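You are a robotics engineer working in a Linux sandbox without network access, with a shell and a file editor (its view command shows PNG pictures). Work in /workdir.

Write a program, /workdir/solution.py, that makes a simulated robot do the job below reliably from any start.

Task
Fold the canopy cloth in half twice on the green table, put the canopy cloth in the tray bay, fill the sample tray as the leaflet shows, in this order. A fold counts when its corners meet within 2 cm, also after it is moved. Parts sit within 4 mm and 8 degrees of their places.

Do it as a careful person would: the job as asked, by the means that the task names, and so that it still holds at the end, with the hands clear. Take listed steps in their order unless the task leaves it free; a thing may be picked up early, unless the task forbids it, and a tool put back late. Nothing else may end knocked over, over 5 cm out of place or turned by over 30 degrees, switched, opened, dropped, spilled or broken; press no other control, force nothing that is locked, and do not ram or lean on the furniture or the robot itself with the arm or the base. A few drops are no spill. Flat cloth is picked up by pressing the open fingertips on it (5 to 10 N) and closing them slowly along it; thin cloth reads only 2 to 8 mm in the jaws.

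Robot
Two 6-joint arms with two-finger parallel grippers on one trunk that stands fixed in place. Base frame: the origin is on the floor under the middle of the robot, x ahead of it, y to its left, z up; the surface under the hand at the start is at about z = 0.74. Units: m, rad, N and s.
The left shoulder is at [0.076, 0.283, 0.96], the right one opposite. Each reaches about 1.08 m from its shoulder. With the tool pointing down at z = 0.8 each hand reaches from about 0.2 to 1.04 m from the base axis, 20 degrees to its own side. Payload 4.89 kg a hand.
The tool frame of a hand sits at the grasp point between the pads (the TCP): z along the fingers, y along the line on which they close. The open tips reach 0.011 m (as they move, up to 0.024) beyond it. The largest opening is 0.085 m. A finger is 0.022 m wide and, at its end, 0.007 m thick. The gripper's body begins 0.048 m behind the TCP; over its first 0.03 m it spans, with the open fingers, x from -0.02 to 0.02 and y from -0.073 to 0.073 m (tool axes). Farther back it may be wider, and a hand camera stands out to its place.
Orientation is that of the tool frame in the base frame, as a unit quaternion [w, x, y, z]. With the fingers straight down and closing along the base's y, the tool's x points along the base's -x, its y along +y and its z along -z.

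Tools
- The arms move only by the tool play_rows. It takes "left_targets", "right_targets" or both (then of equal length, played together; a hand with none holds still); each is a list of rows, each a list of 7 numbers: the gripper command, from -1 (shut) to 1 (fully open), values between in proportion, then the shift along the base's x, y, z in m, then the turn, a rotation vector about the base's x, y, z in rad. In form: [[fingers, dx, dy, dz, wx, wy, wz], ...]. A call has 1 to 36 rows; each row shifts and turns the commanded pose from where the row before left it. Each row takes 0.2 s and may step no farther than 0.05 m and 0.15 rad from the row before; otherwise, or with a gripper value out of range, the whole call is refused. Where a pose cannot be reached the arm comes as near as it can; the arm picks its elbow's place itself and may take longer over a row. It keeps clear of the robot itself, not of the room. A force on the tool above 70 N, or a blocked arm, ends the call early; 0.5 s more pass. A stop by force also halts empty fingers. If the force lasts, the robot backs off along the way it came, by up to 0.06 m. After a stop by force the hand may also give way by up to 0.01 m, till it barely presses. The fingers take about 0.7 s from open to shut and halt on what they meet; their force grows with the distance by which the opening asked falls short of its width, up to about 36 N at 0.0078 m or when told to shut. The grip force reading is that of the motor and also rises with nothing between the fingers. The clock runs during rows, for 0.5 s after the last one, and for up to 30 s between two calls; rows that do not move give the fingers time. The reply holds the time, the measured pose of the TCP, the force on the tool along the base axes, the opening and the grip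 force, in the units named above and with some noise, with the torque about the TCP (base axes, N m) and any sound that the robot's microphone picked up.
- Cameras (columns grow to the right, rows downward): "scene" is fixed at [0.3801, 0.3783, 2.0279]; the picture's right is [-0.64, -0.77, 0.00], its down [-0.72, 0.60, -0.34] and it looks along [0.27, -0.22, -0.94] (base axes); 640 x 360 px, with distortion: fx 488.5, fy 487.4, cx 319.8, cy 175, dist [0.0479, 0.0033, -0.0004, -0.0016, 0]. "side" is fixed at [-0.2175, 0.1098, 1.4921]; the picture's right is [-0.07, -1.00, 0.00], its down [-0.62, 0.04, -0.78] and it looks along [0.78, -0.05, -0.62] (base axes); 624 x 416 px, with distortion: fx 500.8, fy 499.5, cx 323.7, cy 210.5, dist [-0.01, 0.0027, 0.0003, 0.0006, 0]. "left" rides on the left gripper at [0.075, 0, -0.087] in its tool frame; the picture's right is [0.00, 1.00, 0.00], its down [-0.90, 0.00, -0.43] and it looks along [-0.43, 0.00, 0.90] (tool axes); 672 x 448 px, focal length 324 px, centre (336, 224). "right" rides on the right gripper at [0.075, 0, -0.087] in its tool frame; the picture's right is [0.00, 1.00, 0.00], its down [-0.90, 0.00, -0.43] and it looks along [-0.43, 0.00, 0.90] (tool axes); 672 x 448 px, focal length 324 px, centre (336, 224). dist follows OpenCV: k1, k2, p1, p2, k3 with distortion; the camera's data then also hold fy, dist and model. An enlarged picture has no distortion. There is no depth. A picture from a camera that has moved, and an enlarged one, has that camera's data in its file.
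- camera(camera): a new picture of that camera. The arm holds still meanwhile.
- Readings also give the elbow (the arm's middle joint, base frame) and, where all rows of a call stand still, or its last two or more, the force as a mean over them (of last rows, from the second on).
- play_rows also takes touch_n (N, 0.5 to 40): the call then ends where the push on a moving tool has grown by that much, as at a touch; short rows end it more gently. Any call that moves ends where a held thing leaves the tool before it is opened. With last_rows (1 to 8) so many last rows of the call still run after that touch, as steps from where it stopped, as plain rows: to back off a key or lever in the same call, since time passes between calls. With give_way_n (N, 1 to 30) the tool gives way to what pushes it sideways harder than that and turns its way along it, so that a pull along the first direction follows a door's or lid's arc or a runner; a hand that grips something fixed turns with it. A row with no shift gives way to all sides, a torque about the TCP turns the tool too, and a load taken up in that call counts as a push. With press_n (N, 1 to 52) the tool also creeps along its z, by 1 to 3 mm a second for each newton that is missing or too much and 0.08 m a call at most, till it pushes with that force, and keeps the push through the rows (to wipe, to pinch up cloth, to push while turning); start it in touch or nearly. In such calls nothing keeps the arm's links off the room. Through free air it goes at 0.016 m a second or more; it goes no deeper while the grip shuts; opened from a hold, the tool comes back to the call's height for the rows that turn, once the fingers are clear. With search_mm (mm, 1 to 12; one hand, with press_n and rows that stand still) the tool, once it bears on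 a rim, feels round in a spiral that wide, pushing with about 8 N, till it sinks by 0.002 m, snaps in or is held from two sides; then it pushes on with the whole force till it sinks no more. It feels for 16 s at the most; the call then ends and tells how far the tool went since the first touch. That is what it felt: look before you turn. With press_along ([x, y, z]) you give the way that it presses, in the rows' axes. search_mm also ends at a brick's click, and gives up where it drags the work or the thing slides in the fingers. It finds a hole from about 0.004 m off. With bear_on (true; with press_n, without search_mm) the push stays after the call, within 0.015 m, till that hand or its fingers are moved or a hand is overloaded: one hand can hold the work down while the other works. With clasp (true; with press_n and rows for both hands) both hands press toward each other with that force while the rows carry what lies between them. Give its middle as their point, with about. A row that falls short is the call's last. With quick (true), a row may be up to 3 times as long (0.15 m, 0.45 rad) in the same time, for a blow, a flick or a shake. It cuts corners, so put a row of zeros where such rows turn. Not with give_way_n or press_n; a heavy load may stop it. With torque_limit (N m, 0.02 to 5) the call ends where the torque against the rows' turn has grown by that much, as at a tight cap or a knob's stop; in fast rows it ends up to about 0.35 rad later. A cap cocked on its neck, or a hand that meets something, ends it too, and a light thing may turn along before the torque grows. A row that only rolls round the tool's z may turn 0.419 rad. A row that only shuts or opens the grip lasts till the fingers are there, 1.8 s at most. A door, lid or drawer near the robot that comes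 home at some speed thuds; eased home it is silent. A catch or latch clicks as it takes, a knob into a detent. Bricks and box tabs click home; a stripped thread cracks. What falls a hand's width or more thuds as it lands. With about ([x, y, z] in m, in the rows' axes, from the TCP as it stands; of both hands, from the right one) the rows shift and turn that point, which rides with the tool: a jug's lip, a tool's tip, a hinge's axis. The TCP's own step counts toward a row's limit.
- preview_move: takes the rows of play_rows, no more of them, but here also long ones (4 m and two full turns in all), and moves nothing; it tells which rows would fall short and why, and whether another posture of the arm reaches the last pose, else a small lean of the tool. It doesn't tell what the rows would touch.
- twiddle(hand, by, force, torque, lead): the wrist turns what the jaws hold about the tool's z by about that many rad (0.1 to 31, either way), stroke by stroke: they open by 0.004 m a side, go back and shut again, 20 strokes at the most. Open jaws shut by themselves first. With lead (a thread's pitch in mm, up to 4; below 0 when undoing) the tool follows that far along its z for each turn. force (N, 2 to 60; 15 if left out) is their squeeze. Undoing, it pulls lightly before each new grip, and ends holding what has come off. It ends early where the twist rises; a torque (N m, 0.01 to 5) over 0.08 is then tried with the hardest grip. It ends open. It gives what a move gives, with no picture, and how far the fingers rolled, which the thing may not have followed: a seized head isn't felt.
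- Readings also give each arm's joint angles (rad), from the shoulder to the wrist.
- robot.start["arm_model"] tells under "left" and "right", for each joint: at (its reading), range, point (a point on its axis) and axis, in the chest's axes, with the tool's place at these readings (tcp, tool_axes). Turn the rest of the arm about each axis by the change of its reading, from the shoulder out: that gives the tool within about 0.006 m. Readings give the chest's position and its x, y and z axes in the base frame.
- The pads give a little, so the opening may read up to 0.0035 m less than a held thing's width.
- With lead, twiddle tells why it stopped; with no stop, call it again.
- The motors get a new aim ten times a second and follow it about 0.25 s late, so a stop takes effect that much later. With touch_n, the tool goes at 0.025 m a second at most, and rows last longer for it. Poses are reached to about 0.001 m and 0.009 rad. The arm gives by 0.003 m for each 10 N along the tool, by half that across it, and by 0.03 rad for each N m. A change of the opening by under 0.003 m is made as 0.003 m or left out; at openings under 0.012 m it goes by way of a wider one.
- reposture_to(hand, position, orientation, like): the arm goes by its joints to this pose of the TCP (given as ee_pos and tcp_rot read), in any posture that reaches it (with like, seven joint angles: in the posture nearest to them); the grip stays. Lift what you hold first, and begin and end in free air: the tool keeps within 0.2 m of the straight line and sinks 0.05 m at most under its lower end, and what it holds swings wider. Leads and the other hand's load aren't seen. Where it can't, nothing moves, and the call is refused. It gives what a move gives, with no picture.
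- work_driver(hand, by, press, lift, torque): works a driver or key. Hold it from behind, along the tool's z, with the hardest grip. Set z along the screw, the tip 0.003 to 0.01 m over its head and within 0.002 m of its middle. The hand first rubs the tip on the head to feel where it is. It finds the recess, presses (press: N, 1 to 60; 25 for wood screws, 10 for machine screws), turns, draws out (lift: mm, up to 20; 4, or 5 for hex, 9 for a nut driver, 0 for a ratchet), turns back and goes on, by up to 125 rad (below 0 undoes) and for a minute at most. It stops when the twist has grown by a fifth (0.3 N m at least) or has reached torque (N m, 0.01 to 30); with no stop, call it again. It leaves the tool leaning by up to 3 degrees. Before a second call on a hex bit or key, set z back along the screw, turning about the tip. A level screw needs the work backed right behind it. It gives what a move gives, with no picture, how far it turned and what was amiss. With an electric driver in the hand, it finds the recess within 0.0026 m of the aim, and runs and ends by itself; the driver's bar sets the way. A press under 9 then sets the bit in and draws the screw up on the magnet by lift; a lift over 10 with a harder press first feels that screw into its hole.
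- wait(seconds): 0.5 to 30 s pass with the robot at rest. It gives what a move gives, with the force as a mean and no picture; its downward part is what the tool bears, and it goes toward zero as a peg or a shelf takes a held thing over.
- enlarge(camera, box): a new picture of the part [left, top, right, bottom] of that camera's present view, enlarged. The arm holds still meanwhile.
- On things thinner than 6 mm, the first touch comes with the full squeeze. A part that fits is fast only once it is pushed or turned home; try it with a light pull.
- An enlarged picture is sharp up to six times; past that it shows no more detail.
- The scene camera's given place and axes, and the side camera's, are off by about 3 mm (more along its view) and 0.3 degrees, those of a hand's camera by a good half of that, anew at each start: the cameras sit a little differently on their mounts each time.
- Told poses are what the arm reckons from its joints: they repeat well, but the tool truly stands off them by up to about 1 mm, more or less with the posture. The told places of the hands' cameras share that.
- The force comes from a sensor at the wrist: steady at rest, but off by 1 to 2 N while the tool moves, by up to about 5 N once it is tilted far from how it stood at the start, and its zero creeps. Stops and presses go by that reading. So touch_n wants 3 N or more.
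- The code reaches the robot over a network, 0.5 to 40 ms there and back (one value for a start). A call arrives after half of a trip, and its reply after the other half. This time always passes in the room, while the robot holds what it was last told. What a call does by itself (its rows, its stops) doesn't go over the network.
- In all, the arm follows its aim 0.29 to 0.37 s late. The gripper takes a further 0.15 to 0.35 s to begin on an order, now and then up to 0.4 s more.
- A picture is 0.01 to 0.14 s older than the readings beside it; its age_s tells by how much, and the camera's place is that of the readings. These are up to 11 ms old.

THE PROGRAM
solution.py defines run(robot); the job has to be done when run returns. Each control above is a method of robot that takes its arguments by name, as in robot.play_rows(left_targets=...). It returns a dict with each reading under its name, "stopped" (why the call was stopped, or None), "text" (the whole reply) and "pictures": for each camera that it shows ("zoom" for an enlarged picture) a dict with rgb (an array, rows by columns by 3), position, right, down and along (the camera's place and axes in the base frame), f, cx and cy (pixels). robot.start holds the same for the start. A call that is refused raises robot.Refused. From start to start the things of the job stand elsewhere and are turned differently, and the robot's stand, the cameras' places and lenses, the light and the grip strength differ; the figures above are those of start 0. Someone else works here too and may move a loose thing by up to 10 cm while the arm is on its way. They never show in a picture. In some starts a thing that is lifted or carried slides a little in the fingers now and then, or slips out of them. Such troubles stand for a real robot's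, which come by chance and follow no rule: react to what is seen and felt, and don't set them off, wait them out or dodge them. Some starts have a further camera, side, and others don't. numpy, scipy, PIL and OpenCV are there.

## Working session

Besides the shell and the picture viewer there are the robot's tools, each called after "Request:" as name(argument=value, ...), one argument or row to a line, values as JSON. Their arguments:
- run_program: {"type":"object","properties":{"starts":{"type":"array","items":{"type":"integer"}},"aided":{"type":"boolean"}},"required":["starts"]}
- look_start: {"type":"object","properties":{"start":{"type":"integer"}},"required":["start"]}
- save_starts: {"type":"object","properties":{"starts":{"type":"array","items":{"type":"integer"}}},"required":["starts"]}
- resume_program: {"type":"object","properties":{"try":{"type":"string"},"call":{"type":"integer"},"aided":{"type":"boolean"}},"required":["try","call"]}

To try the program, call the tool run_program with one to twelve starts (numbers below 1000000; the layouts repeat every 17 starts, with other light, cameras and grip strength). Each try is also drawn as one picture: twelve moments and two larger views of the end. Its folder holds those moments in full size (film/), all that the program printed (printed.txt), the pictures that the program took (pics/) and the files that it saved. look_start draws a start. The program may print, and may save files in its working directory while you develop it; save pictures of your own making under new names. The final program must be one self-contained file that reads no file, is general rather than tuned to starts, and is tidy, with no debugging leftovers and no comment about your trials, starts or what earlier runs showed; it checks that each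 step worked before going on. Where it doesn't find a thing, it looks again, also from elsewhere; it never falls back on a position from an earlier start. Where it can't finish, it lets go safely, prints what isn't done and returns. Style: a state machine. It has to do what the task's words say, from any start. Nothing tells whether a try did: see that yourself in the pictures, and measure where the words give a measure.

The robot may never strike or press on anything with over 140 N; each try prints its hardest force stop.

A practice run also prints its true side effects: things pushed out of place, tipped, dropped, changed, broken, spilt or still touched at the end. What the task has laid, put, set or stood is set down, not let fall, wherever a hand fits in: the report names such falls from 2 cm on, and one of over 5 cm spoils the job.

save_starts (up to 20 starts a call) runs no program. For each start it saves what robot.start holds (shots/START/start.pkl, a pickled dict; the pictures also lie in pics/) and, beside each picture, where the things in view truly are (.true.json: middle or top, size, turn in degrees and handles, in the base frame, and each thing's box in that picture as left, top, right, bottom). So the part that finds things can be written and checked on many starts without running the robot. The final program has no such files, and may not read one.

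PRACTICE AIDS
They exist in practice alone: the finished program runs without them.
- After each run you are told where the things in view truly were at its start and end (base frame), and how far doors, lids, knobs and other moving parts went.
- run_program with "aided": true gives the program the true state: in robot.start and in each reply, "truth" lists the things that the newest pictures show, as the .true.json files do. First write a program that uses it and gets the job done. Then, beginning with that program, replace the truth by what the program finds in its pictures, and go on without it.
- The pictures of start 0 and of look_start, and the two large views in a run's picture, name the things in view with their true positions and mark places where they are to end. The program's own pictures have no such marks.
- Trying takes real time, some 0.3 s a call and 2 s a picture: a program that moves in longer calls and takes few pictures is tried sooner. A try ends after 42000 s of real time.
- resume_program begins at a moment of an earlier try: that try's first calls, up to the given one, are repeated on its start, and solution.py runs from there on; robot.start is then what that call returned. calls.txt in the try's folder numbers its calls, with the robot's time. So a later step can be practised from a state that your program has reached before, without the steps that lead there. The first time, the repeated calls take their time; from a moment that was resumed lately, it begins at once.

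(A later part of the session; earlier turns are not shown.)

```bash
cd /workdir; sed -n 400,772p src/d_cloth.py
```

```text
        def excess(turn):
            return turned(outline, turn)[:, 0].max() - turned(b.xy - sheet.middle, turn)[0]

        square = -heading(b.xy - a.xy)
        turn = min(square - np.radians([0, 15, 30]), key=lambda t: excess(t) + 0.03 * abs(t - square))
        ends = turned([a.xy - sheet.middle, b.xy - sheet.middle], turn)
        goal = np.array([edge - min(max(excess(turn) - 0.02, 0), 0.02) - ends[1, 0],
                         min(self.FAR_EDGE - ends[:, 1].max(), -0.1)])
        track = []
        for share in np.linspace(0, 1, 9)[1:]:
            xy = sheet.middle + min(2 * share, 1) * (goal - sheet.middle)
            if share < 1:
                xy -= np.maximum(xy + turned(outline, share * turn).max(0) - [edge + 0.02, 0.07], 0)
            track.append((xy, share * (turn + np.clip(0.3 * turn, -0.4, 0.4) * sheet.area / SIDE ** 2)))
        if not self.slide("left", sheet, 0.075, track):
            return False
        self.slid, self.slides = (sheet, turn), self.slides + 1
        return True

    def _paths(self, grips, span, way):
        """The poses of the hands, span apart, along a way of (y from where they lay the cloth, z)."""
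        rig = self.rig
        spots = {hand: self._lay_spot(hand, grip.lay_yaw) for hand, grip in grips.items()}
        if len(grips) > 1:
            spots["left"][0] = spots["right"][0] - span
        paths = {}
        for hand, grip in grips.items():
            end = self.level(hand, spots[hand] + [0.0, way[-1][0]], grip.lay_yaw, shift=-grip.steady * 0.056)
            leans = [end.lean if end and z < 0.038 else (0.0, 0.0) for _, z in way]
            paths[hand] = [rig.tipped(hand, at(spots[hand] + [0.0, y], z), grip.lay_yaw, lean) or rig.pose(hand)
                           for (y, z), lean in zip(way, leans)]
        return paths

    def _carry(self, grips, span, way, **options):
        """Takes the hands along such a way; gives those that still hold the cloth."""
        self.rig.insist(self._paths(grips, span, way), **options)
        return self.holding(grips)

    def _take(self, grips, tips):
        """Lifts the cloth by these tips, draws it taut and lays it out behind them."""
        rig = self.rig
        values = {hand: min(self._worth(tip), 1.0) for hand, tip in tips.items()}
        self.approach(grips)
        if not self.pinch(grips):
            self.misses = (self.misses + 1) % 3
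            self.taken = self.taken if self.misses else [tip.xy for tip in tips.values()]
            return np.mean([tip.xy for tip in tips.values()], 0) - [0.0, 0.08]
        span = self._slack_span({hand: rig.pose(hand) for hand in grips})
        self.rise(grips, 0.14)
        both = len(self._carry(grips, span, self.LIFT)) > 1
        if both:
            rig.go("left", *[self._paths(grips, wide, self.LIFT)["left"][-1] for wide in np.linspace(span, 0.38, 5)[1:]], touch_n=4)
            span = rig.tip("right")[0] - rig.tip("left")[0] - 0.003
        short = both * float(np.interp(span, [0.26, 0.32], [0.0, 0.06]))
        by_edge = both and min(values.values()) > 0.5 and span < 0.275
        if by_edge:
            way = [(-0.34, 0.31), (-0.335, 0.13), (-0.28, 0.06), (-0.15, 0.04)]
        else:
            way = [(-0.26, 0.29 - short), (-0.21, 0.22 - short), (-0.06 - short, 0.06)]
        held = self._carry(grips, span, way + [(0.008 - short, 0.036), (-short, 0.018)], speed=0.14)
        spots = {hand: rig.tip(hand)[:2] + [0.03 * OUTWARD[hand], 0.02] for hand in held}
        self.unpinch(held, stroke=by_edge)
        self.leave(grips)
        self.slides, self.misses, self.laid = 0, 0, bool(held)
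        self.known = [(xy, 0.9 * values[hand]) for hand, xy in spots.items()]
        self.taken = list(spots.values()) or [tip.xy for tip in tips.values()]
        return np.array([self.right_edge() - 0.15, -0.16])

    def _fetch(self, sheet):
        """Takes the top layer by a corner, or else anywhere, and lays it out on the free table; gives that place or None."""
        rig, x = self.rig, self.right_edge() - 0.11
        spots = [(tip.xy + 0.028 * tip.inward, tip.inward, min(self._worth(tip), 1.0))
                 for tip in sorted(sheet.tips(), key=self._worth, reverse=True)]
        spots += [(sheet.middle + 0.04 * toward(angle), toward(angle), 0.0) for angle in range(6)]
        spots = [spot for spot in spots if sheet.covers([spot[0]])[0] and abs(self.tray.block().beside(spot[0])) > 0.028]
        for (xy, inward, worth), hand, turn in itertools.product(spots[self.misses:], HANDS, (0.0, np.pi)):
            yaw = self.across(hand, xy, inward) + turn
            pose = self.level(hand, xy, yaw, without=["tray"])
            way = [rig.tipped(hand, [x, y, z], yaw - np.pi / 2 - heading(inward), most=0.8) for y, z in self.TRAIL]
            if pose and all(way) and xy[1] > FRONT + 0.02:
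                break
        else:
            return None
        grips = {hand: Pinch(pose)}
        if not self._peel(hand, pose):
            self.leave(grips)
            self.misses += 1
            return sheet.middle
        self.rise(grips, 0.3)
        rig.insist({hand: way}, speed=0.14)
        held, end = self.holding(grips), rig.tip(hand)[:2] + [0.0, 0.025]
        self.unpinch(held)
        self.leave(grips)
        self.forget()
        self.laid, self.known, self.taken = bool(held), [(end, 0.9 * worth)], [end]
        return np.array([x, -0.15])

    def _peel(self, hand, pose):
        """Pinches ever wider till the jaws hold cloth, since the narrowest pinch takes the top layer alone."""
        rig = self.rig
        rig.make_way(hand, self.hover(hand, pose, 0.15))
        for opening in (0.024, 0.027, 0.031, PINCH):
            rig.go(hand, pose.moved(0.04 * UP), jaws=opening)
            self.touch_down({hand: pose})
            self.work_jaws({hand: Pinch(pose)}, opening, 0.0, 5)
            if rig.width(hand) > 0.008:
                return False
            rig.go(hand, pose.moved(0.04 * UP), speed=0.1)
            if self.holds(hand):
                return True
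        return False


class Folder(ClothHands):
    """Folds the cloth in half by lifting it at its middle line with both hands and laying it down on one side."""

    YAWS = {"left": 0.0, "right": np.pi}
    OPENING = 0.028
    UNEVEN = 0.64
    # Ways of (y, z, lean) on which the far or the near half of the hanging cloth comes to lie underneath.
    FAR_UNDER = [(-0.4, 0.15, -0.2), (-0.395, 0.11, -0.2), (-0.34, 0.095, -0.4), (-0.295, 0.08, -0.55),
                 (-0.25, 0.048, -0.7), (-0.205, 0.008, -0.8), (-0.17, 0.04, -0.8)]
    NEAR_UNDER = [(-0.02, 0.15, 0.2), (-0.03, 0.137, 0.2), (-0.13, 0.117, 0.4), (-0.18, 0.092, 0.55),
                  (-0.225, 0.05, 0.7), (-0.27, 0.008, 0.8), (-0.305, 0.04, 0.8)]

    def grips(self, sheet, share=0.5):
        """Pinches just inside the left and right edges, at this share of the way from the near edge, or None."""
        a, b, c, d = sheet.corners()
        spots = {"left": a + share * (d - a), "right": b + share * (c - b)}
        line, grips = spots["right"] - spots["left"], {}
        for hand, xy in spots.items():
            # A leaning fingertip bears on its outer edge only, so it goes farther in.
            for inset in (0.016, 0.025):
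                pose = self.level(hand, xy - inset * OUTWARD[hand] * unit(line), heading(line) + self.YAWS[hand])
                if pose is None or abs(heading(line)) > 0.4:
                    return None
                if not pose.lean.any():
                    break
            grips[hand] = Pinch(pose)
        return grips

    def in_place(self, sheet):
        """Whether the flat cloth lies within reach, clear of the tray and of the table's front."""
        clear = self.tray.block().beside(sheet.outline).min() > 0.015 and sheet.outline[:, 1].min() > FRONT + 0.012
        return clear and abs(sheet.slant()) < 0.25 and bool(self.grips(sheet))

    def centre(self, sheet):
        goal = np.array([self.right_edge() - 0.005 - SIDE / 2, -0.165])
        return self.slide("left", sheet, 0.075, [(goal + sheet.middle - sheet.corners().mean(0), -sheet.slant())])

    def corner_height(self, sheet, k):
        """How high the corner stands, from how far out it seems to lie when seen from either side."""
        rig, corners, seen = self.rig, sheet.corners(), []
        out = unit(corners[k] - corners[k - 2])
        yaw = self.across("left", corners[k], out)
        for slope in (-0.55, 0.85):
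            sight = unit(SIGHT + [0.0, slope * out @ left_of(toward(yaw)), 0.0])
            rig.make_way("left", rig.facing("left", at(corners[k], 0), 0.29, yaw, sight), JAW_MAX)
            view = rig.view("left")
            patch = Sheet(view, corners[k] - 0.04 * out, 0.09, self.tray, 0.0)
            if not patch.found:
                return np.inf
            tip = (patch.outline @ out).max()
            seen.append((tip, (tip - view.eye[:2] @ out) / view.eye[2]))
        return np.divide(*np.subtract(*seen))

    def gather(self, grips):
        self.work_jaws(grips, self.OPENING, 0.0, 7)

    def fold(self, sheet, way, share=0.5):
        """Lifts the cloth at this share from its near edge and lays it on that way; False if it was not lifted."""
        rig, grips = self.rig, self.grips(sheet, share)
        if not grips:
            return False
        spots = {hand: grip.spot() for hand, grip in grips.items()}
        right = self.right_edge() - sheet.grid.read(sheet.depth, [spots["right"]])[0]
        xs = {"left": right - norm(spots["right"] - spots["left"]) + 0.003, "right": right}
        paths = {hand: self._lay_poses(hand, x, np.multiply(way, [1, 2 * share, 1])) for hand, x in xs.items()}
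        if not all(paths.values()):
            return False
        self.approach(grips)
        for hand, grip in grips.items():
            view = rig.view(hand)
            if not sheet.unmoved(view):
                return False
            if share == 0.5:
                grip.pose = self._centred(grip, sheet, view)
        if not self.pinch(grips):
            return False
        rig.move({hand: [self.hover(hand, rig.pose(hand), share * SIDE + 0.015), path[0]] for hand, path in paths.items()}, speed=0.12)
        rig.move({hand: path[1:-1] for hand, path in paths.items()}, speed=0.09)
        rig.set_jaws({hand: 0.025 for hand in grips})
        rig.insist({hand: [path[-1], self.hover(hand, path[-1], 0.1)] for hand, path in paths.items()}, speed=0.12)
        return True

    def _lay_poses(self, hand, x, way):
        """The hand's poses on that way, tipping the ridge over as far as reach and room allow, or None."""
        rig, yaw = self.rig, self.YAWS[hand]
        for most in np.arange(0.8, 0.05, -0.05):
            poses = [rig.tipped(hand, [x, y, z], yaw, (0.0, np.clip(lean, -most, most)), most=0.8) for y, z, lean in way]
            if all(pose and rig.room(hand, pose, 0.025) > 0.002 for pose in poses):
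                return poses
        return None

    def _centred(self, grip, sheet, view):
        """The pose shifted along its jaws onto the cloth's middle line, which runs just beside a stripe."""
        pose, spot = grip.pose, grip.spot()
        way = left_of(toward(pose.yaw))
        beside = np.sign(sheet.stripe_offset(sheet.corners().mean(0), way, 0.05)) * np.ptp(STRIPE_INSETS) / 2
        shift = Sheet(view, spot, 0.1, self.tray).stripe_offset(spot + beside * way, way)
        return pose.moved(at(np.clip(shift, -0.01, 0.01) * way, 0))


class Scooper(ClothHands):
    """Takes all layers of the folded cloth by an end that stands out over the table's front."""

    GAP = 0.003
    TO_CORNER = 0.02
    FLAT = 1.3
    YAW = np.pi
    # The turned end comes down steeply, so that its free corners don't droop, and from their side, so that they trail.
    LANDING = [(0.086, 0.109, 0.2, 0.008), (0.053, 0.087, 0.2, 0.012), (0.031, 0.055, 0.25, 0.015),
               (0.0155, 0.028, 0.35, 0.011), (0.007, 0.015, 0.6, 0.004), (0.003, 0.011, 0.9, 0.0)]

    def __init__(self, rig, tray):
        super().__init__(rig, tray)
        self.x, self.front, self.depth, self.swings = 0.0, FRONT, SIDE, 0

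    def choose_place(self, x, depth):
        """Measures the table's front at x, where folded cloth of this depth is to stand out over it."""
        rig = self.rig
        for aside in (0.0, -0.15, 0.15):
            rig.make_way("left", rig.facing("left", [x + aside, -0.255, 0.0], 0.35, np.pi / 2), JAW_MAX)
            front = front_edge(rig.view("left"), x)
            if front:
                break
        self.x, self.front, self.depth, self.swings = x, front or FRONT, depth, 0

    def _wanted_overhang(self):
        """More for the packet than for the strip, as the ends of four layers differ more."""
        return 0.022 if self.depth > 0.75 * SIDE else 0.026

    def goal(self):
        return np.array([self.x, self.front - self._wanted_overhang() + self.depth / 2])

    def overhang(self, sheet):
        return self.depth - (sheet.corners()[2:, 1].mean() - self.front)

    def in_place(self, sheet):
        errors = [self.overhang(sheet) - self._wanted_overhang() + 0.001, sheet.corners()[:, 0].mean() - self.x, sheet.slant()]
        return (np.abs(errors) < np.multiply([0.007, 0.025, 0.06], max(1.0, self.swings / 4))).all()

    def swing(self, sheet, turn):
        """Slides the folded cloth to where it has room, turns it there till it is square to the table, and on to its place."""
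        corners, goal = sheet.corners(), self.goal()
        middle, self.swings = corners.mean(0), self.swings + 1
        if not turn and sheet.outline[:, 1].min() < self.front:
            middle = corners[2:].mean(0) - self.depth / 2 * left_of(toward(sheet.slant()))
        turn -= sheet.slant()
        reach = np.linalg.norm(corners - sheet.middle, axis=1).max()
        pivot = np.array([min(goal[0], self.right_edge() + 0.02 - reach), max(goal[1], FRONT + reach)])
        track = [(pivot, share * turn) for share in np.linspace(0, 1, 5)] if abs(turn) > 0.4 else []
        return self.slide("left", sheet, 0.075, track + [(goal + turned(sheet.middle - middle, turn), turn)])

    @staticmethod
    def _resting(tip, yaw, lean, opening):
        """The pose with the jaws one over the other and the lower fingertip at tip."""
        pose = Pose(tip, yaw, lean)
        lower = pose.axes[:, 1] * -np.sign(pose.axes[2, 1])
        return pose.moved(-finger_length(opening) * pose.axes[:, 2] - opening / 2 * lower)

    def _work_upper_jaw(self, hand, tip, yaw, lean, openings):
        """Takes the jaws through these openings while the lower fingertip stays at tip."""
        rig = self.rig
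        steps = [rig.pose(hand).p] + [self._resting(tip, yaw, lean, opening).p for opening in openings]
        rig.jaws[hand] = openings[-1]
        rig.play({hand: [rig.row(hand, b - a, jaws=opening) for a, b, opening in zip(steps, steps[1:], openings)]
                  + [rig.row(hand)] * 2})

    def _scoop(self, hand, x, sheet):
        """Sweeps the drooping layers up with the lower finger and shuts the jaws; False if they hold nothing."""
        rig, y = self.rig, self.front - self.GAP
        way = [(0.06, 0.1, 0.8), (0.065, 0.0, 1.15), (0.04, -0.04, self.FLAT), (0.0, -0.04, self.FLAT),
               (0.0, -0.022, self.FLAT), (0.007, -0.003, self.FLAT), (0.0, -0.003, self.FLAT)]
        poses = [self._resting([x, y - back, z], self.YAW, (0.0, lean), JAW_MAX) for back, z, lean in way]
        rig.make_way(hand, poses[0], JAW_MAX)
        if not sheet.unmoved(rig.view(hand), self.front + 0.02):
            return False
        rig.go(hand, *poses[1:3])
        rig.go(hand, poses[3], speed=0.08)
        rig.go(hand, *poses[4:], speed=0.03)
        self._work_upper_jaw(hand, [x, y - 0.001, -0.001], self.YAW, (0.0, self.FLAT), np.linspace(JAW_MAX, 0.0, 9)[1:])
        if rig.width(hand) > 0.001:
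            return True
        rig.set_jaws({hand: JAW_MAX})
        rig.go(hand, *poses[1::-1])
        return False

    def _carry(self, hand, poses, speed):
        """Takes the held cloth through these poses; False, with the hand drawn off, if it has lost the cloth."""
        self.rig.go(hand, *poses, speed=speed)
        if self.holds(hand):
            return True
        self.leave([hand])
        return False

    def _let_go(self, hand):
        """Opens the jaws a little and draws the lower finger out from under the cloth."""
        rig = self.rig
        pose = rig.pose(hand)
        self._work_upper_jaw(hand, rig.tip(hand), pose.yaw, pose.lean, [0.008, 0.016])
        out = rig.pose(hand).moved(at(-0.03 * unit(pose.lean), 0.0))
        rig.insist({hand: [self.hover(hand, out, height) for height in (0.022, 0.1)]}, speed=0.1)

    def fold_place(self):
        """The x at which the left hand reaches farthest over the table's front."""
        root = self.rig.frame.from_base(self.rig.arms["left"].root)
        return float(np.clip(root[0] + 0.255, -0.2, self.right_edge() - 0.075))

    def fold(self, sheet):
        """Turns the strip's near half over onto its far half; False if it was not lifted."""
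        rig, hand, corners = self.rig, "left", sheet.corners()
        x, held = corners[:2, 0].mean() + 0.003, self.overhang(sheet) - self.GAP
        if not self._scoop(hand, x, sheet):
            return False
        to_corner, radius = corners[1, 0] - x + 0.001, self.depth / 2 - held
        end = Frame([corners[2, 0], self.front + 0.008 + self.depth / 2, 0.0], 0.0)

        def over(back, z, lean, aside=0.0):
            tip = end.to_base([aside - to_corner, -back, z])
            return self._resting(tip, self.YAW + end.yaw, turned([0.0, lean], end.yaw), 0.0)

        def arc(degrees, slack):
            angle = np.radians(degrees)
            back, z = (radius - slack) * toward(angle) + [self.depth / 2, 0.0]
            return over(back, z, np.clip(np.pi / 2 - angle - 0.3 * (degrees < 60), -most, 0.85))

        most = next((lean for lean in np.arange(0.9, 0.3, -0.05) if rig.reaches(hand, over(held, 0.011, -lean - 0.04))), 0.3)
        if self._carry(hand, [arc(14, 0.0)], 0.08) and self._carry(hand, [arc(k, 0.004) for k in (25, 45, 70, 90)], 0.1):
            end = strip_end(rig.view(hand), end)
            landing = [over(held + back, z, -min(lean, most), aside) for back, z, lean, aside in self.LANDING]
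            if self._carry(hand, landing[:3], 0.08) and self._carry(hand, landing[3:], 0.05):
                self._let_go(hand)
        return True

    def carrier(self):
        """The hand that reaches the bay with the least stretch."""
        return min(HANDS, key=lambda hand: self.rig.posture(hand, Pose(self.tray.place(BAY, 0.1), 0.0, (0.0, 0.5))).stretch)

    def _lay_poses(self, hand, x, near, length):
        """The way on which the hanging packet is laid with its held end at near, as flat as there is room for."""
        rig, turn = self.rig, self.tray.frame.yaw
        for last in np.arange(0.9, 0.45, -0.05):
            way = [(0.115, length + 0.07, 0.5), (0.11, length + 0.005, 0.5), (0.04, 0.055, (0.5 + last) / 2), (0.0, 0.018, last)]
            poses = [rig.tipped(hand, self.tray.place([x, near + y], z), self.YAW + turn, turned([0.0, lean], turn))
                     for y, z, lean in way]
            if all(poses) and min(rig.room(hand, pose, 0.018, ["tray"]) for pose in poses) > 0.008:
                return poses
        return None

    def stow(self, sheet):
        """Lays the packet in the bay; False if it was not lifted."""
        rig, hand = self.rig, self.carrier()
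        x, y = sheet.corners()[:, 0].mean() - self.TO_CORNER, self.front - self.GAP
        held = self.overhang(sheet) - self.GAP
        lift = [rig.tipped(hand, [x, y + on, z], self.YAW, (0.0, lean)) for on, z, lean in ((0.015, 0.05, 1.2), (0.08, 0.19, 0.5))]
        lay = self._lay_poses(hand, BAY[0] - self.TO_CORNER, BAY[1] - self.depth / 2 + held + 0.005, self.depth - held)
        if not lay or not all(lift) or not self._scoop(hand, x, sheet):
            return False
        if self._carry(hand, lift + lay[:1], 0.12) and self._carry(hand, lay[1:], 0.06):
            self._let_go(hand)
        return True
```

```bash
cd /workdir; cat src/dbg.py; cat st.py; cat res.py
```

```text
import pickle, os, traceback
np.set_printoptions(precision=3, suppress=True, linewidth=200)
def start_no():
    try: return int(os.getcwd().split('start')[-1].split('_')[0].split('/')[0])
    except ValueError: return 0
PlainRig = Rig
class Rig(PlainRig):
    def __init__(s, robot):
        PlainRig.__init__(s, robot); s.T = {}; s.n = 0; s.log = []; s.notes = open('notes.txt', 'w')
        for t in robot.start.get('truth') or []: s.T[t['name']] = t
        for h in HANDS: s.jaws[h] = s.width(h)
    def note(s, *a):
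        print(s.n, round(s.last['time']), *a, file=s.notes, flush=True)
    def view(s, camera, box=None):
        v = PlainRig.view(s, camera, box)
        d = dict(v.__dict__); d['rgb'] = cv2.imencode('.png', v.rgb)[1]; d['free'] = cv2.imencode('.png', v.free)[1]
        T = {k: {a: (s.frame.from_base(b) if a in ('centre', 'top', 'own_corners') else b) for a, b in t.items()} for k, t in s.T.items()}
        pickle.dump((d, T, s.frame.yaw, {h: (s.pose(h).p, s.pose(h).yaw, s.pose(h).lean, s.width(h)) for h in HANDS}), open('view_%03d_%s.pkl' % (s.n, camera), 'wb'))
        return v
    def call(s, c, **k):
        r = PlainRig.call(s, c, **k); s.n += 1
        for t in r.get('truth') or []: s.T[t['name']] = t
        if c == 'play_rows':
            s.note(' '.join('%s %s F%s w%.1f' % (h[0], (s.tip(h) * 1000).round(), s.force(h).round(), s.width(h) * 1000) for h in HANDS if h + '_targets' in k), [x for x in k if 'targets' not in x])
            for l in r['text'].split('\n'):
                if not l.startswith(('time', 'left_', 'right_', 'chest', 'left joints', 'right joints')) and 'as much as was asked' not in l: s.note('  !', l[:200])
        return r
    def corners(s):
        return s.frame.from_base(s.T['canopy cloth']['own_corners']) if 'canopy cloth' in s.T else None
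    def cloth(s):
        if 'canopy cloth' not in s.T: return ''
        c = s.T['canopy cloth']; C = s.corners(); D = np.sort(np.linalg.norm(C[:, None] - C, axis=-1)[np.triu_indices(4, 1)])
        return '%s top%d pairs%s' % ((C * 1000).round().astype(int).tolist(), (c['top_z'] - .74) * 1000, (D[[0, 1, 5]] * 1000).round().astype(int).tolist())
    def snap(s, sh, tag):
        s.note('SNAP', tag, s.cloth(), *(('area%.2f' % (sh.area / SIDE ** 2), 'sides', (sh.sides() * 1000).round(), 'flaws', (sh.flaws() * 1000).round() if sh.area > .84 * SIDE ** 2 else '') if sh.found else ()))
        pickle.dump((sh.__dict__ | {'grid': sh.grid.__dict__, 'stripes': sh.stripes.astype(np.float16), 'depth': None}, s.corners()), open('snap_%03d_%s.pkl' % (s.n, tag), 'wb'))
PlainFolder = Folder
class Folder(PlainFolder):
    def _centred(s, grip, sheet, view):
        pose = grip.pose; q = PlainFolder._centred(s, grip, sheet, view); s.rig.note('CENTRE', ((q.p - pose.p) * 1000).round(1), 'lean', q.lean, s.rig.cloth()); return q
    def corner_height(s, sheet, k):
        z = PlainFolder.corner_height(s, sheet, k); C = s.rig.corners()
        t = 0 if C is None else C[np.linalg.norm(C[:, :2] - sheet.corners()[k], axis=1).argmin(), 2]
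        s.rig.note('HEIGHT', k, '%.1f %.1f' % (z * 1000, t * 1000)); s.rig.log.append('h%d=%.1f(%.0f)' % (k, z * 1000, t * 1000)); return z
    def pinch(s, grips, **k):
        ok = PlainFolder.pinch(s, grips, **k)
        for h in grips if s.rig.T else (): s.rig.view(h)
        s.rig.note('PINCHED', s.rig.cloth()); return ok
    def _lay_poses(s, hand, x, scale):
        r = PlainFolder._lay_poses(s, hand, x, scale); s.rig.note('LAY', hand, r and [p.lean for p in r[3:]]); return r
class Smoother(Smoother):
    def _sweep(s, xy, way, first, last, lean, force):
        s.rig.note('SWEEP', 'brush' if lean else 'stretch', first); super()._sweep(xy, way, first, last, lean, force)
PlainScooper = Scooper
class Scooper(PlainScooper):
    def spied(s, method, *a):
        rig = s.rig; play = rig.play; rig.note('FRONT', s.front, s.depth, s.overhang(a[0]), a[0].slant())
        def spy(rows, **k):
            ok = play(rows, **k); h = list(rows)[0]
            if rig.jaws[h] < 0.03 and len(rows) == 1 and rig.T: rig.view(h); rig.note('   ', rig.cloth())
            return ok
        rig.play = spy
        try: return method(s, *a)
        finally: del rig.play
    def stow(s, *a): return s.spied(PlainScooper.stow, *a)
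    def fold(s, *a): return s.spied(PlainScooper.fold, *a)
PlainFiller = Filler
SCORE = [0]; _fitted, _examine = Part.fitted, Part.examine
def fitted(s, *a):
    r = _fitted(s, *a); SCORE[0] = r[1]; return r
def examine(s, *a):
    SCORE[0] = _examine(s, *a); return SCORE[0]
Part.fitted, Part.examine = fitted, examine
import time
class Planner(Planner):
    def move(s, part):
        t = time.process_time(); m = super().move(part)
        s.rig.note('PLAN', part.name, '%.1fs' % (time.process_time() - t), *((np.array(m.start), np.array(m.end[:2]), 'seat' if m.seats else m.goal.foot, 'tilt%d' % np.degrees(m.goal.tilt())) if m else ('NONE',))); return m
    def way(s, part, move):
        t = time.process_time(); w = super().way(part, move)
        s.rig.note('WAY', '%.1fs' % (time.process_time() - t), len(w), (np.array([p.p for p in w[::max(1, len(w) // 7)]]) * 1000).round().astype(int).tolist()); return w
class Filler(PlainFiller):
    def truth(s, part):
        t = s.rig.T.get(part.name.replace(' ', ' sample '))
        return (s.rig.frame.from_base(t['centre']), np.radians(t['yaw']) - s.rig.frame.yaw, t['tilt']) if t else (np.zeros(3), 0, 0)
    def err(s, part):
        c, yaw, tilt = s.truth(part)
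        if part.foot is None: return 'none'
        return '%s%s%s' % (((part.placed([0, 0, part.kind.height / 2]) - c) * 1000).round(1), '' if part.turn is None else ' turn%d' % np.degrees(wrap(part.turn - yaw, part.kind.period)), ' tilt%d/%d' % (np.degrees(part.tilt()), tilt) if tilt or part.tilt() else '')
    def note_places(s):
        c = s.rig.blocks.get('cloth'); PlainFiller.note_places(s)
        if c: s.rig.blocks['cloth'] = c
    def sight(s, part, grip):
        ok = PlainFiller.sight(s, part, grip); s.rig.note('SIGHT', part.name, ok, '%.2f' % SCORE[0], s.err(part), (part.foot * 1000).round()); return ok
    def examine(s, part):
        ok = PlainFiller.examine(s, part); s.rig.note('EXAMINE', part.name, ok, '%.2f' % SCORE[0], s.err(part), (part.foot * 1000).round(), part.axes[:, 2]); return ok
    def pick(s, part, grip):
        ok = PlainFiller.pick(s, part, grip); s.rig.note('PICK', part.name, ok, 'w%.1f' % (s.rig.width('right') * 1000)); return ok
    def see_tray(s, *a, **k):
        ok = PlainFiller.see_tray(s, *a, **k); t = s.rig.T.get('sample tray', {'centre': np.zeros(3)})
        s.rig.note('TRAY', ok, (s.tray.frame.origin * 1000).round(1), round(np.degrees(s.tray.frame.yaw), 2), 'true', (s.rig.frame.from_base(t['centre']) * 1000).round(1)); return ok
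    def insert(s, move, *a):
        part = [p for p in s.parts if p.name == move.goal.name][0]
        s.rig.note('HELD', part.name, s.err(part))
        ok = PlainFiller.insert(s, move, *a); s.rig.note('INSERT', part.name, ok, ((s.rig.pose('right').p - move.end.on(move.goal).p) * 1000).round(1)); return ok
plain_end = strip_end
def strip_end(view, frame):
    f = plain_end(view, frame); print('END', ((f.origin - frame.origin) * 1000).round(), (f.origin * 1000).round(), round(f.yaw, 2), file=open('end.txt', 'a')); return f
def run_no():
    try: return int(os.getcwd().split('/')[-1][:3])
    except ValueError: return 0
def resumed(robot):
    J = DJob(robot); rig = J.rig
    rig.call('camera', camera='scene'); t = rig.T['green table']; yaw = np.radians(t['yaw'])
    rig.frame = Frame(t['top'], wrap(yaw + np.pi * (np.array(t['top'][:2]) @ left_of(toward(yaw)) < 0)))
    J.tray.frame = Frame([0.225, -0.118, 0], 0)
    rig.blocks.update({'table': Block((0, 0), TABLE, 0.0), 'parts': Block((0.475, 0.0), (0.26, 0.66), 0.08), 'tray': J.tray.block()})
    t = rig.T.get('leaflet'); rig.blocks['leaflet'] = Leaflet(Frame(at(rig.frame.from_base(t['centre']) - [0, 0.0965, 0], 0), np.radians(t['yaw']) - rig.frame.yaw)) if t else Leaflet(Frame([0.12, 0.095, 0], 0))
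    if rig.corners() is None: rig.view('left')
    J.cloth_place = rig.corners().mean(0)[:2]
    return J
LIMIT = 2200
FORCE = {}
class DJob(Job):
    def corners_meet(s, slack):
        s.hist.append('B' + ','.join('%.1f' % (s.sheet.bluntness(k) * 1000) for k in s.free_corners)); return Job.corners_meet(s, slack) and not (s.now == FORCE.get(start_no(), os.environ.get('UNDO')) and not s.tries['undo'])
    def track_tray(s, view):
        ok = Job.track_tray(s, view); s.rig.note('TRACK', ok, (s.tray.frame.origin * 1000).round(1), round(np.degrees(s.tray.frame.yaw), 2)); return ok
    def see_cloth(s, *a):
        ok = Job.see_cloth(s, *a); s.rig.snap(s.sheet, s.before + '-' + s.now)
        if ok: s.hist.append('%.2f' % (s.sheet.area / SIDE ** 2) + ('/' + ','.join('%d' % round(f * 1000) for f in s.sheet.flaws()) if s.sheet.area > .84 * SIDE ** 2 else ''))
        if s.now not in ('inspect_flat',) and s.rig.cloth(): s.hist.append(s.rig.cloth().split('pairs')[1].replace(' ', ''))
        return ok
    def run(s, state=None, stop=()):
        state = state or s.find_work_place; s.hist = []; s.now = ''
        try:
            while state and state.__name__ not in stop:
                s.before, s.now = s.now, state.__name__; s.rig.note('STATE', s.now, s.rig.mounts if s.before == 'calibrate' else '')
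                if s.now not in ('inspect_flat', 'inspect_strip', 'inspect_edge', 'inspect_packet', 'inspect_bay', 'find_work_place', 'find_front', 'find_tray', 'calibrate', 'spread'): s.hist.append({'bring_to_edge': 'e ', 'smooth': s.due and 'erbo'[s.due[0][0]] + str(s.due[0][1]), 'centre': 'c ', 'square_up': 'SQ%d' % (s.skew() * 1000 if s.now == 'square_up' else 0), 'turn_over': 'FLIP', 'choose_fold': '', 'sight_part': '.', 'pick_part': 'p', 'seat_part': 'S', 'set_part_down': 'A', 'next_part': '', 'carry_part': '', 'check_seat': '', 'count_part': '|', 'examine_part': 'E', 'release_part': '!', 'lose_track': '?'}.get(s.now, ' ' + s.now + ' '))
                state = state(); s.hist += s.rig.log; s.rig.log = []
                if state in (s.spread, s.turn_over) and s.rig.last['time'] > LIMIT: s.hist.append('TIMEOUT'); break
                if s.now == 'survey': s.rig.note('SURVEY', *[p.name + ' ' + s.filler.err(p) + ';' for p in s.filler.parts if not p.seated])
                if s.now == 'spread': s.hist.append('s' if s.spreader.slid else 'P%d' % len(s.spreader.known) if s.spreader.laid else 'miss')
        except Exception: print(traceback.format_exc()[-900:])
        print(' '.join(''.join(h if len(h) < 2 and h != 's' else ' ' + h + ' ' for h in s.hist).split())); state is None and s.report()
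def run(robot):
    DJob(robot).run()
# st.py RUN starts... : last flat/strip/edge/packet/edge/bay views, rectified
from vw import *
import glob
globals().update(load_src('a_base.py','b_scene.py','c_sheet.py'))
ims=[]
for s in sys.argv[2:]:
    run='runs/%s_start%s'%(sys.argv[1],s)
    S=sorted(glob.glob(run+'/snap_*.pkl'),key=lambda f:int(f.split('snap_')[1].split('_')[0]))
    i=max(k for k,f in enumerate(S) if 'inspect_strip' in f);S=S[i-1:]
    e=[f for f in S if 'inspect_edge' in f];pk=[f for f in S if 'pat_packet.pkl' in f][0]
    for f in (S[0],S[1],pk,e[-1],[f for f in S if 'inspect_bay' in f][0]):
        n=f.split('snap_')[1].split('_')[0];v=loadv(glob.glob(run+'/view_%s_*.pkl'%n)[0])[0];d=pickle.load(open(f,'rb'))[0]
        o=d['outline'];c=(o.min(0)+o.max(0))/2;r=np.ptp(o,axis=0).max()/2+.012;G=Grid(c-r,c+r,2*r/380)
        im=np.uint8(v.sample(G.points(.004),v.rgb.astype(np.float32)))[::-1,:,::-1][:378,:378];im=np.uint8(255*(im/255)**.75).copy();cv2.putText(im,s+' '+n,(5,15),0,.5,(0,255,255),1);ims.append(im)
mont(ims,5,'tmp/a.png',1)
import numpy as np
E={942:[[0.741, 0.105, 0.755], [0.746, 0.109, 0.754], [0.747, 0.111, 0.755], [0.728, 0.102, 0.749]],
943:[[0.751, 0.116, 0.749], [0.747, 0.114, 0.75], [0.738, 0.116, 0.749], [0.741, 0.111, 0.75]],
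944:[[0.737, 0.113, 0.757], [0.735, 0.117, 0.748], [0.733, 0.115, 0.746], [0.744, 0.118, 0.754]],
945:[[0.838, -0.056, 0.753], [0.869, -0.074, 0.748], [0.844, -0.04, 0.751], [0.84, -0.047, 0.751]],
946:[[0.85, 0.006, 0.75], [0.848, 0.002, 0.75], [0.845, 0.002, 0.747], [0.846, 0.001, 0.75]],
947:[[0.842, -0.101, 0.758], [0.846, -0.095, 0.746], [0.845, -0.097, 0.746], [0.842, -0.093, 0.749]],
948:[[0.838, -0.06, 0.752], [0.846, -0.039, 0.753], [0.851, -0.037, 0.753], [0.839, -0.052, 0.746]],
949:[[0.741, 0.115, 0.746], [0.742, 0.115, 0.75], [0.744, 0.116, 0.749], [0.752, 0.114, 0.751]],
950:[[0.754, 0.112, 0.746], [0.743, 0.113, 0.749], [0.741, 0.113, 0.747], [0.738, 0.114, 0.75]],
951:[[0.732, 0.111, 0.755], [0.743, 0.095, 0.75], [0.74, 0.11, 0.746], [0.743, 0.115, 0.754]],
952:[[0.731, 0.11, 0.753], [0.741, 0.113, 0.755], [0.741, 0.113, 0.746], [0.743, 0.111, 0.759]],
953:[[0.743, 0.109, 0.755], [0.739, 0.113, 0.746], [0.738, 0.112, 0.747], [0.741, 0.109, 0.754]]}
if __name__=='__main__':
  for k,C in E.items():
    C=np.array(C);D=np.linalg.norm(C[:,None]-C,axis=-1);print(k,round(D.max()*1000),'adjacent',[round(D[i,(i+1)%4]*1000) for i in range(4)])
```

```bash
cd /workdir; ls runs | tr '\n' ' ' | tail -c 1500; echo; ls runs/059_start942 | grep -v -E "^(view|snap)_" ; for s in 942 943 944 945 946 947 948 949 950 951 952 953; do echo "== $s"; head -1 runs/059_start$s/printed.txt | sed 's/survey.*//' | cut -c1-1500; done; nproc; free -g
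```

```text
rt322 038_start313 039_start408 039_start409 039_start410 039_start412 039_start413 039_start414 039_start417 039_start418 039_start420 039_start422 039_start423 039_start424 040_start424 041_start424 042_start510 042_start511 042_start512 042_start513 042_start514 042_start515 042_start516 042_start517 042_start518 042_start521 042_start523 042_start526 043_start612 043_start613 043_start614 043_start615 043_start616 043_start617 043_start619 043_start621 043_start622 043_start624 043_start626 043_start627 044_start624 045_start621 046_start621 047_start714 047_start715 047_start717 047_start719 047_start720 047_start721 047_start722 047_start723 047_start725 047_start727 047_start728 047_start730 048_start621 049_start621 050_start621 051_start621 052_start816 052_start817 052_start818 052_start819 052_start820 052_start821 052_start822 052_start823 052_start824 052_start825 052_start830 052_start831 053_start818 054_start818 055_start918 055_start919 055_start920 055_start921 055_start922 055_start923 055_start924 055_start925 055_start926 055_start927 055_start928 055_start929 056_start930 056_start931 056_start932 056_start933 056_start934 056_start935 056_start936 056_start937 056_start938 056_start939 056_start940 056_start941 057_start0 057_start13 057_start2 057_start5 058_start13 058_start2 058_start5 058_start6 059_start942 059_start943 059_start944 059_start945 059_start946 059_start947 059_start948 059_start949 059_start950 059_start951 059_start952 059_start953 
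calls.txt
end.txt
film
film.png
notes.txt
pics
printed.txt
solution.py
== 942
0.32 P2 0.65 s 0.58 s 0.54 P2 0.84/45,3,18,25 s 0.71 s 0.66 P2 0.87/14,41,37,4 P1 0.30 s 0.30 P2 0.46 s 0.46 P2 0.86/3,51,11,31 s 0.59 s 0.64 P2 0.88/7,2,24,7 e0 0.89/2,2,25,6 e2 0.94/2,1,5,7 e3 0.94/2,1,5,7 o3 0.94/2,1,5,4 h3=7.0(0) h1=4.8(0) FLIP 0.60 miss 0.60 P2 0.94/11,6,5,27 e0 0.93/10,6,4,28 e3 0.94/10,5,4,29 r0 0.94/13,5,4,30 r3 0.94/14,5,3,28 b0 0.95/11,7,4,28 e1 0.94/11,5,3,27 b3 0.94/11,4,4,33 o0 0.94/11,3,4,32 o3 0.95/11,3,3,31 FLIP 0.61 P2 0.93/17,12,17,5 e0 0.94/5,2,8,7 e2 0.96/4,2,3,6 SQ-8 0.98/4,1,3,6 h3=9.0(0) h1=1.5(0) fold_once 0.49 B3.1,5.4 e 0.49 fold_again 0.26 pat_packet 0.26 B5.9 e 0.25 stow 0.25 pat_in_bay 0.26 B7.7 
== 943
0.28 s 0.32 P2 0.60 s 0.52 s 0.54 P2 0.63 s 0.51 s 0.52 P1 0.34 s 0.35 P2 0.38 s 0.37 s 0.38 P1 0.31 s 0.32 P2 0.40 s 0.40 P2 0.46 miss 0.30 s 0.29 s 0.29 P1 0.29 s 0.34 P2 0.49 s 0.48 P2 0.92/14,11,7,12 e0 0.92/6,11,6,12 e1 0.93/6,8,6,7 e3 0.93/6,8,7,4 e2 0.97/7,8,5,3 o0 0.97/5,9,4,3 r1 0.96/5,9,4,3 o1 0.96/5,8,5,4 SQ-26 1.00/4,9,4,2 SQ-15 0.98/4,9,4,3 h3=6.8(0) h1=3.1(0) fold_once 0.51 B5.1,2.6 e 0.49 fold_again 0.26 pat_packet 0.26 B9.1 undo_fold P1 0.31 s 0.35 P2 0.44 s 0.39 P2 0.91/3,4,36,12 e2 0.95/3,5,30,13 c 0.93/4,4,31,14 e3 0.94/4,4,31,10 r2 0.97/4,4,28,9 r3 0.95/3,4,29,14 b2 0.94/4,4,30,14 b3 0.94/3,4,30,11 o2 0.95/4,4,29,11 o3 0.95/3,4,29,9 FLIP 0.61 P2 0.99/9,24,18,5 e0 0.98/5,24,10,5 e1 0.98/6,11,9,5 e2 0.99/5,13,4,5 r1 1.00/5,3,3,5 SQ10 1.00/7,3,3,5 o0 1.00/7,3,3,5 SQ6 1.00/7,3,3,5 SQ5 1.00/7,3,3,5 h3=5.1(0) fold_once 0.50 B1.5,5.4 e 0.50 fold_again 0.26 pat_packet 0.26 B4.5 e 0.26 stow 0.26 pat_in_bay 0.26 B8.8 
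== 944
0.29 P2 0.79 s 0.71 P2 0.99/4,1,16,10 e2 1.00/4,2,3,10 e3 1.00/4,2,3,10 r3 1.00/4,2,3,10 b3 1.00/4,2,3,9 o3 1.00/4,2,3,9 h3=3.6(0) fold_once 0.52 B5.0,4.8 e 0.50 fold_again 0.26 pat_packet 0.27 B7.6 undo_fold P1 0.29 s 0.32 P2 0.52 s 0.48 s 0.49 P1 0.52 s 0.55 P2 0.59 s 0.56 P2 0.84 s 0.71 P2 0.97/11,4,5,2 e0 0.98/7,4,5,2 o0 0.98/8,4,4,2 h3=7.4(0) h1=4.9(0) FLIP 0.62 miss 0.61 P2 0.97/3,2,11,5 e2 0.99/4,2,4,5 h3=12.7(0) h1=2.8(0) fold_once 0.93/4,2,5,5 P2 0.98/3,1,13,4 e2 1.00/3,2,4,4 SQ-6 1.02/2,2,4,2 h3=14.4(0) h1=3.6(0) fold_once 0.52 B10.3,3.9 undo_fold P1 0.36 s 0.38 P2 0.81 s 0.65 P2 0.86/32,15,4,26 e0 0.88/28,15,4,27 e1 0.89/27,10,3,27 e3 0.89/34,11,4,31 r0 0.90/27,10,4,31 r1 0.90/26,8,3,28 r3 0.90/28,7,4,29 b0 0.89/30,7,4,28 b3 0.89/31,7,4,30 o0 0.90/27,8,5,30 o1 0.90/27,8,4,30 o3 0.90/27,8,4,25 FLIP 0.57 P2 0.92/25,2,13,27 e0 0.99/3,2,11,5 e2 0.99/3,2,8,4 o2 0.99/3,2,9,4 SQ9 1.00/2,2,9,5 SQ6 0.99/3,2,10,7 e3 0.99/3,1,9,7 o3 1.00/3,2,9,3 h3=9.2(0) h1=2.8(0) fold_once 0.51 B4.2,7.2 e 0.50 fold_again 0.27 pat_packet 0.26 B2.2 e 0.26 stow 0.26 pat_in_bay 0.27 B6.7 
== 945
0.31 s 0.37 P2 0.77 s 0.56 P2 0.68 s 0.53 s 0.65 P2 0.44 P2 0.35 P2 0.40 s 0.39 s 0.39 P2 0.59 s 0.55 P2 0.83 s 0.60 s 0.60 P2 0.56 s 0.50 P2 0.91/33,4,6,16 e0 0.88/43,5,6,19 s 0.63 s 0.65 miss 0.65 P2 0.43 s 0.42 s 0.41 P2 0.86/9,3,22,7 e0 0.88/4,3,21,7 e2 0.88/4,4,13,7 e3 0.92/5,4,14,6 r2 0.90/4,3,13,6 b2 0.90/5,3,13,6 o2 0.90/5,4,13,6 FLIP 0.61 P2 0.99/6,10,4,2 e1 0.96/6,13,5,3 r1 0.95/6,13,5,3 b1 0.93/7,9,5,3 c 0.91/6,9,4,3 o1 0.91/6,9,4,3 P2 0.99/6,9,3,2 e1 0.97/6,12,4,3 r1 0.95/6,12,4,2 b1 0.93/7,11,4,3 c 0.91/6,9,3,2 o1 0.91/6,11,4,2 FLIP 0.65 P2 0.98/2,2,14,3 e2 0.98/3,3,13,3 r2 0.98/3,2,13,3 b2 0.98/3,3,13,3 o2 0.98/3,2,12,2 FLIP 0.63 P2 0.99/3,12,4,3 e1 0.96/3,12,4,3 r1 0.96/3,13,4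,4 b1 0.96/3,8,5,3 o1 0.96/4,7,5,3 SQ-27 1.01/3,6,3,3 c 0.94/3,8,4,3 SQ-26 1.01/3,7,4,3 SQ-13 0.99/4,6,4,3 h3=6.8(0) fold_once 0.51 B5.7,2.6 e 0.51 fold_again 0.27 pat_packet 0.27 B5.3 e 0.26 stow 0.27 pat_in_bay 0.27 B7.2 
== 946
0.28 s 0.33 P2 0.70 s 0.58 P2 0.90/30,13,5,12 e0 0.90/26,13,5,13 e1 0.91/26,5,5,13 e3 0.92/32,5,5,10 r0 0.92/26,4,4,12 r3 0.92/29,5,5,12 b0 0.92/25,5,5,11 b3 0.93/30,5,4,11 o0 0.94/29,5,5,11 o3 0.93/30,5,4,11 FLIP 0.63 P2 1.00/12,3,3,16 e0 0.99/12,3,3,16 e3 0.99/13,3,3,16 r0 1.00/12,3,3,16 r3 0.99/12,3,3,17 b0 0.99/8,3,3,16 b3 0.99/7,3,3,17 o0 0.99/7,3,3,17 o3 1.00/5,3,3,16 FLIP 0.61 P2 1.00/13,2,8,10 e0 1.00/6,1,8,10 e2 1.00/6,1,10,11 e3 1.00/6,1,9,7 r2 1.00/6,2,9,7 o2 1.00/6,2,9,7 o3 1.00/7,1,9,7 o0 1.01/6,1,9,7 SQ-8 1.01/5,1,8,7 h3=2.1(0) fold_once 0.51 B6.4,5.4 e 0.51 e 0.51 e 0.50 fold_again 0.27 pat_packet 0.27 B8.2 undo_fold P1 0.28 s 0.29 P2 0.48 s 0.46 P2 0.92/7,6,5,20 e0 0.96/6,6,5,16 e3 0.97/6,6,5,12 r3 0.96/6,7,6,12 e1 0.96/7,4,6,12 b3 0.96/7,3,6,13 o0 0.96/4,3,6,12 o3 0.97/5,4,5,12 FLIP 0.62 P2 0.99/13,4,3,6 e0 0.99/13,4,4,7 e3 0.99/12,4,4,5 r0 0.99/13,4,4,6 b0 0.98/8,5,3,5 c 0.95/9,5,4,5 o0 0.95/6,4,4,4 SQ11 1.00/8,3,3,4 SQ5 1.01/7,3,3,4 h3=2.4(0) fold_once 0.51 B4.4,3.6 e 0.49 fold_again 0.26 pat_packet 0.26 B5.6 e 0.26 stow 0.27 pat_in_bay 0.27 B6.0 
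== 947
0.31 s 0.34 P2 0.47 s 0.45 P2 0.73 s 0.62 s 0.61 P2 0.46 s 0.47 P2 0.95/2,4,3,9 e3 0.96/2,4,3,7 o3 0.96/2,4,3,8 SQ-7 0.99/1,4,3,8 h3=4.0(0) fold_once 0.51 B7.7,7.2 e 0.50 fold_again 0.26 pat_packet 0.26 B6.4 e 0.27 stow 0.27 B3.1 
== 948
0.30 s 0.42 s 0.47 P2 0.65 s 0.61 P2 0.83 s 0.71 P2 0.98/10,16,2,4 e0 0.98/13,16,1,4 e1 0.98/13,11,2,4 r0 0.98/11,11,2,5 r1 0.99/11,7,2,4 b0 0.99/11,7,2,4 o0 0.99/11,7,2,4 o1 0.99/10,7,2,4 c 0.98/11,7,2,4 FLIP 0.63 P2 1.00/3,3,4,8 e3 1.00/3,3,4,8 o3 1.00/2,3,5,6 SQ-12 1.00/1,3,3,4 h3=9.1(0) h1=2.1(0) fold_once 0.51 B3.9,2.1 e 0.50 fold_again 0.27 pat_packet 0.27 B6.5 e 0.27 stow 0.28 pat_in_bay 0.28 B8.4 
== 949
0.26 s 0.29 s 0.31 P2 0.33 s 0.31 s 0.31 P2 0.45 P2 0.88/1,0,2,4 s 0.65 P2 1.01/2,7,5,3 e1 1.01/2,2,4,3 h3=1.8(0) fold_once 0.52 B2.0,1.7 e 0.50 fold_again 0.27 pat_packet 0.27 B4.9 e 0.26 stow 0.28 pat_in_bay 0.28 B5.2 
== 950
0.17 P2 0.35 s 0.36 P2 0.94/3,7,9,4 c 0.94/3,4,10,4 e2 0.94/3,4,13,5 r2 0.95/4,4,11,4 b2 0.96/4,4,7,4 o2 0.96/4,4,5,4 SQ14 0.99/3,3,5,3 h3=6.6(0) h1=1.9(0) fold_once 0.51 B2.4,3.0 e 0.50 fold_again 0.26 pat_packet 0.26 B5.7 e 0.26 stow 0.28 pat_in_bay 0.28 B7.9 
== 951
0.17 s 0.21 s 0.23 P1 0.27 s 0.29 P2 0.32 s 0.32 P2 0.33 s 0.33 P1 0.35 s 0.36 P2 0.66 s 0.65 P2 0.65 s 0.55 s 0.54 P2 0.86/3,29,15,3 e1 0.86/3,28,15,3 e2 0.91/2,28,9,6 r1 0.96/2,25,9,3 r2 0.94/2,26,10,3 b1 0.93/3,26,11,4 b2 0.93/2,26,10,7 c 0.93/2,26,8,7 e3 0.94/2,26,9,4 o1 0.94/2,25,9,4 o2 0.94/2,25,12,5 FLIP 0.60 P2 0.92/3,8,31,2 c 0.93/3,7,31,2 e1 0.93/3,7,31,2 e2 0.96/3,6,18,2 r2 0.99/3,7,12,1 b2 0.99/3,7,9,1 o1 0.99/2,7,10,1 o2 0.99/3,7,10,1 SQ-19 1.00/2,8,9,1 h3=8.2(0) h1=4.4(0) fold_once 0.51 B10.4,2.1 undo_fold miss 0.30 s 0.31 P2 0.29 s 0.32 P2 0.47 s 0.37 s 0.42 P1 0.44 s 0.43 s 0.46 P2 0.57 s 0.56 P2 0.92/4,16,36,3 e1 0.92/4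,13,36,4 e2 0.95/3,13,19,4 r1 0.97/4,11,13,3 r2 0.97/3,11,6,3 b1 0.97/3,11,6,4 o1 0.97/3,11,6,4 FLIP 0.93/3,11,10,4 b2 0.94/3,11,7,4 o2 0.95/3,12,6,4 FLIP 0.62 P2 0.98/4,7,9,3 e1 0.98/4,8,9,4 e2 0.99/4,6,4,3 c 0.95/4,8,5,3 o1 0.96/4,8,5,3 SQ-11 1.00/3,7,5,4 SQ-5 1.00/3,8,4,4 h3=3.8(0) fold_once 0.51 B3.1,4.0 e 0.50 fold_again 0.27 pat_packet 0.28 undo_fold P1 0.40 s 0.40 s 0.41 P2 0.31 s 0.32 P2 0.40 s 0.44 P1 0.31 s 0.34 P2 0.49 P1 0.35 s 0.36 P2 0.43 s 0.46 P2 0.95/11,17,7,3 e0 0.97/7,17,5,3 e1 0.97/7,15,5,3 r1 0.99/6,12,4,2 b1 0.98/6,12,4,3 o1 0.98/6,11,4,3 h3=7.2(0) fold_once 0.51 B3.1,5.8 e 0.49 fold_again 0.26 pat_packet 0.26 B4.0 e 0.26 stow 0.27 pat_in_bay 0.27 B6.0 
== 952
0.32 s 0.36 P2 0.77 s 0.62 P2 0.55 s 0.53 P2 0.69 s 0.68 s 0.62 P2 0.98/10,7,5,1 e0 0.99/6,6,2,1 h3=8.4(0) h1=15.8(0) FLIP 0.91/7,7,3,2 e1 0.93/8,4,3,3 o0 0.94/6,5,4,3 SQ-5 0.95/6,5,2,2 h3=4.6(0) fold_once 0.50 B3.8,3.0 e 0.49 fold_again 0.26 pat_packet 0.26 B5.3 e 0.25 stow 0.27 pat_in_bay 0.27 B6.3 
== 953
0.37 P2 0.70 s 0.62 P2 0.82 s 0.69 P2 0.97/5,1,7,5 e2 0.99/4,1,2,4 h3=11.8(0) h1=2.8(0) fold_once 0.51 B4.3,3.6 e 0.50 fold_again 0.26 pat_packet 0.27 B7.2 undo_fold P1 0.27 s 0.28 P2 0.27 P2 0.72 s 0.60 P1 0.31 s 0.32 P2 0.46 s 0.46 s 0.47 P2 0.37 s 0.38 s 0.39 P1 0.40 s 0.41 P2 0.72 s 0.57 P2 0.58 s 0.50 s 0.50 P2 0.54 s 0.54 s 0.56 P2 0.98/2,20,5,3 e1 0.98/2,3,4,3 h3=10.6(0) h1=5.4(0) FLIP 0.63 P2 0.99/6,2,6,4 SQ-14 1.00/4,2,4,4 h3=3.1(0) fold_once 0.52 B4.4,3.2 e 0.50 fold_again 0.26 pat_packet 0.26 B3.1 e 0.25 stow 0.26 pat_in_bay 0.26 B4.0 
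2
               total        used        free      shared  buff/cache   available
Mem:               3           0           2           0           0           3
Swap:              0           0           0
```

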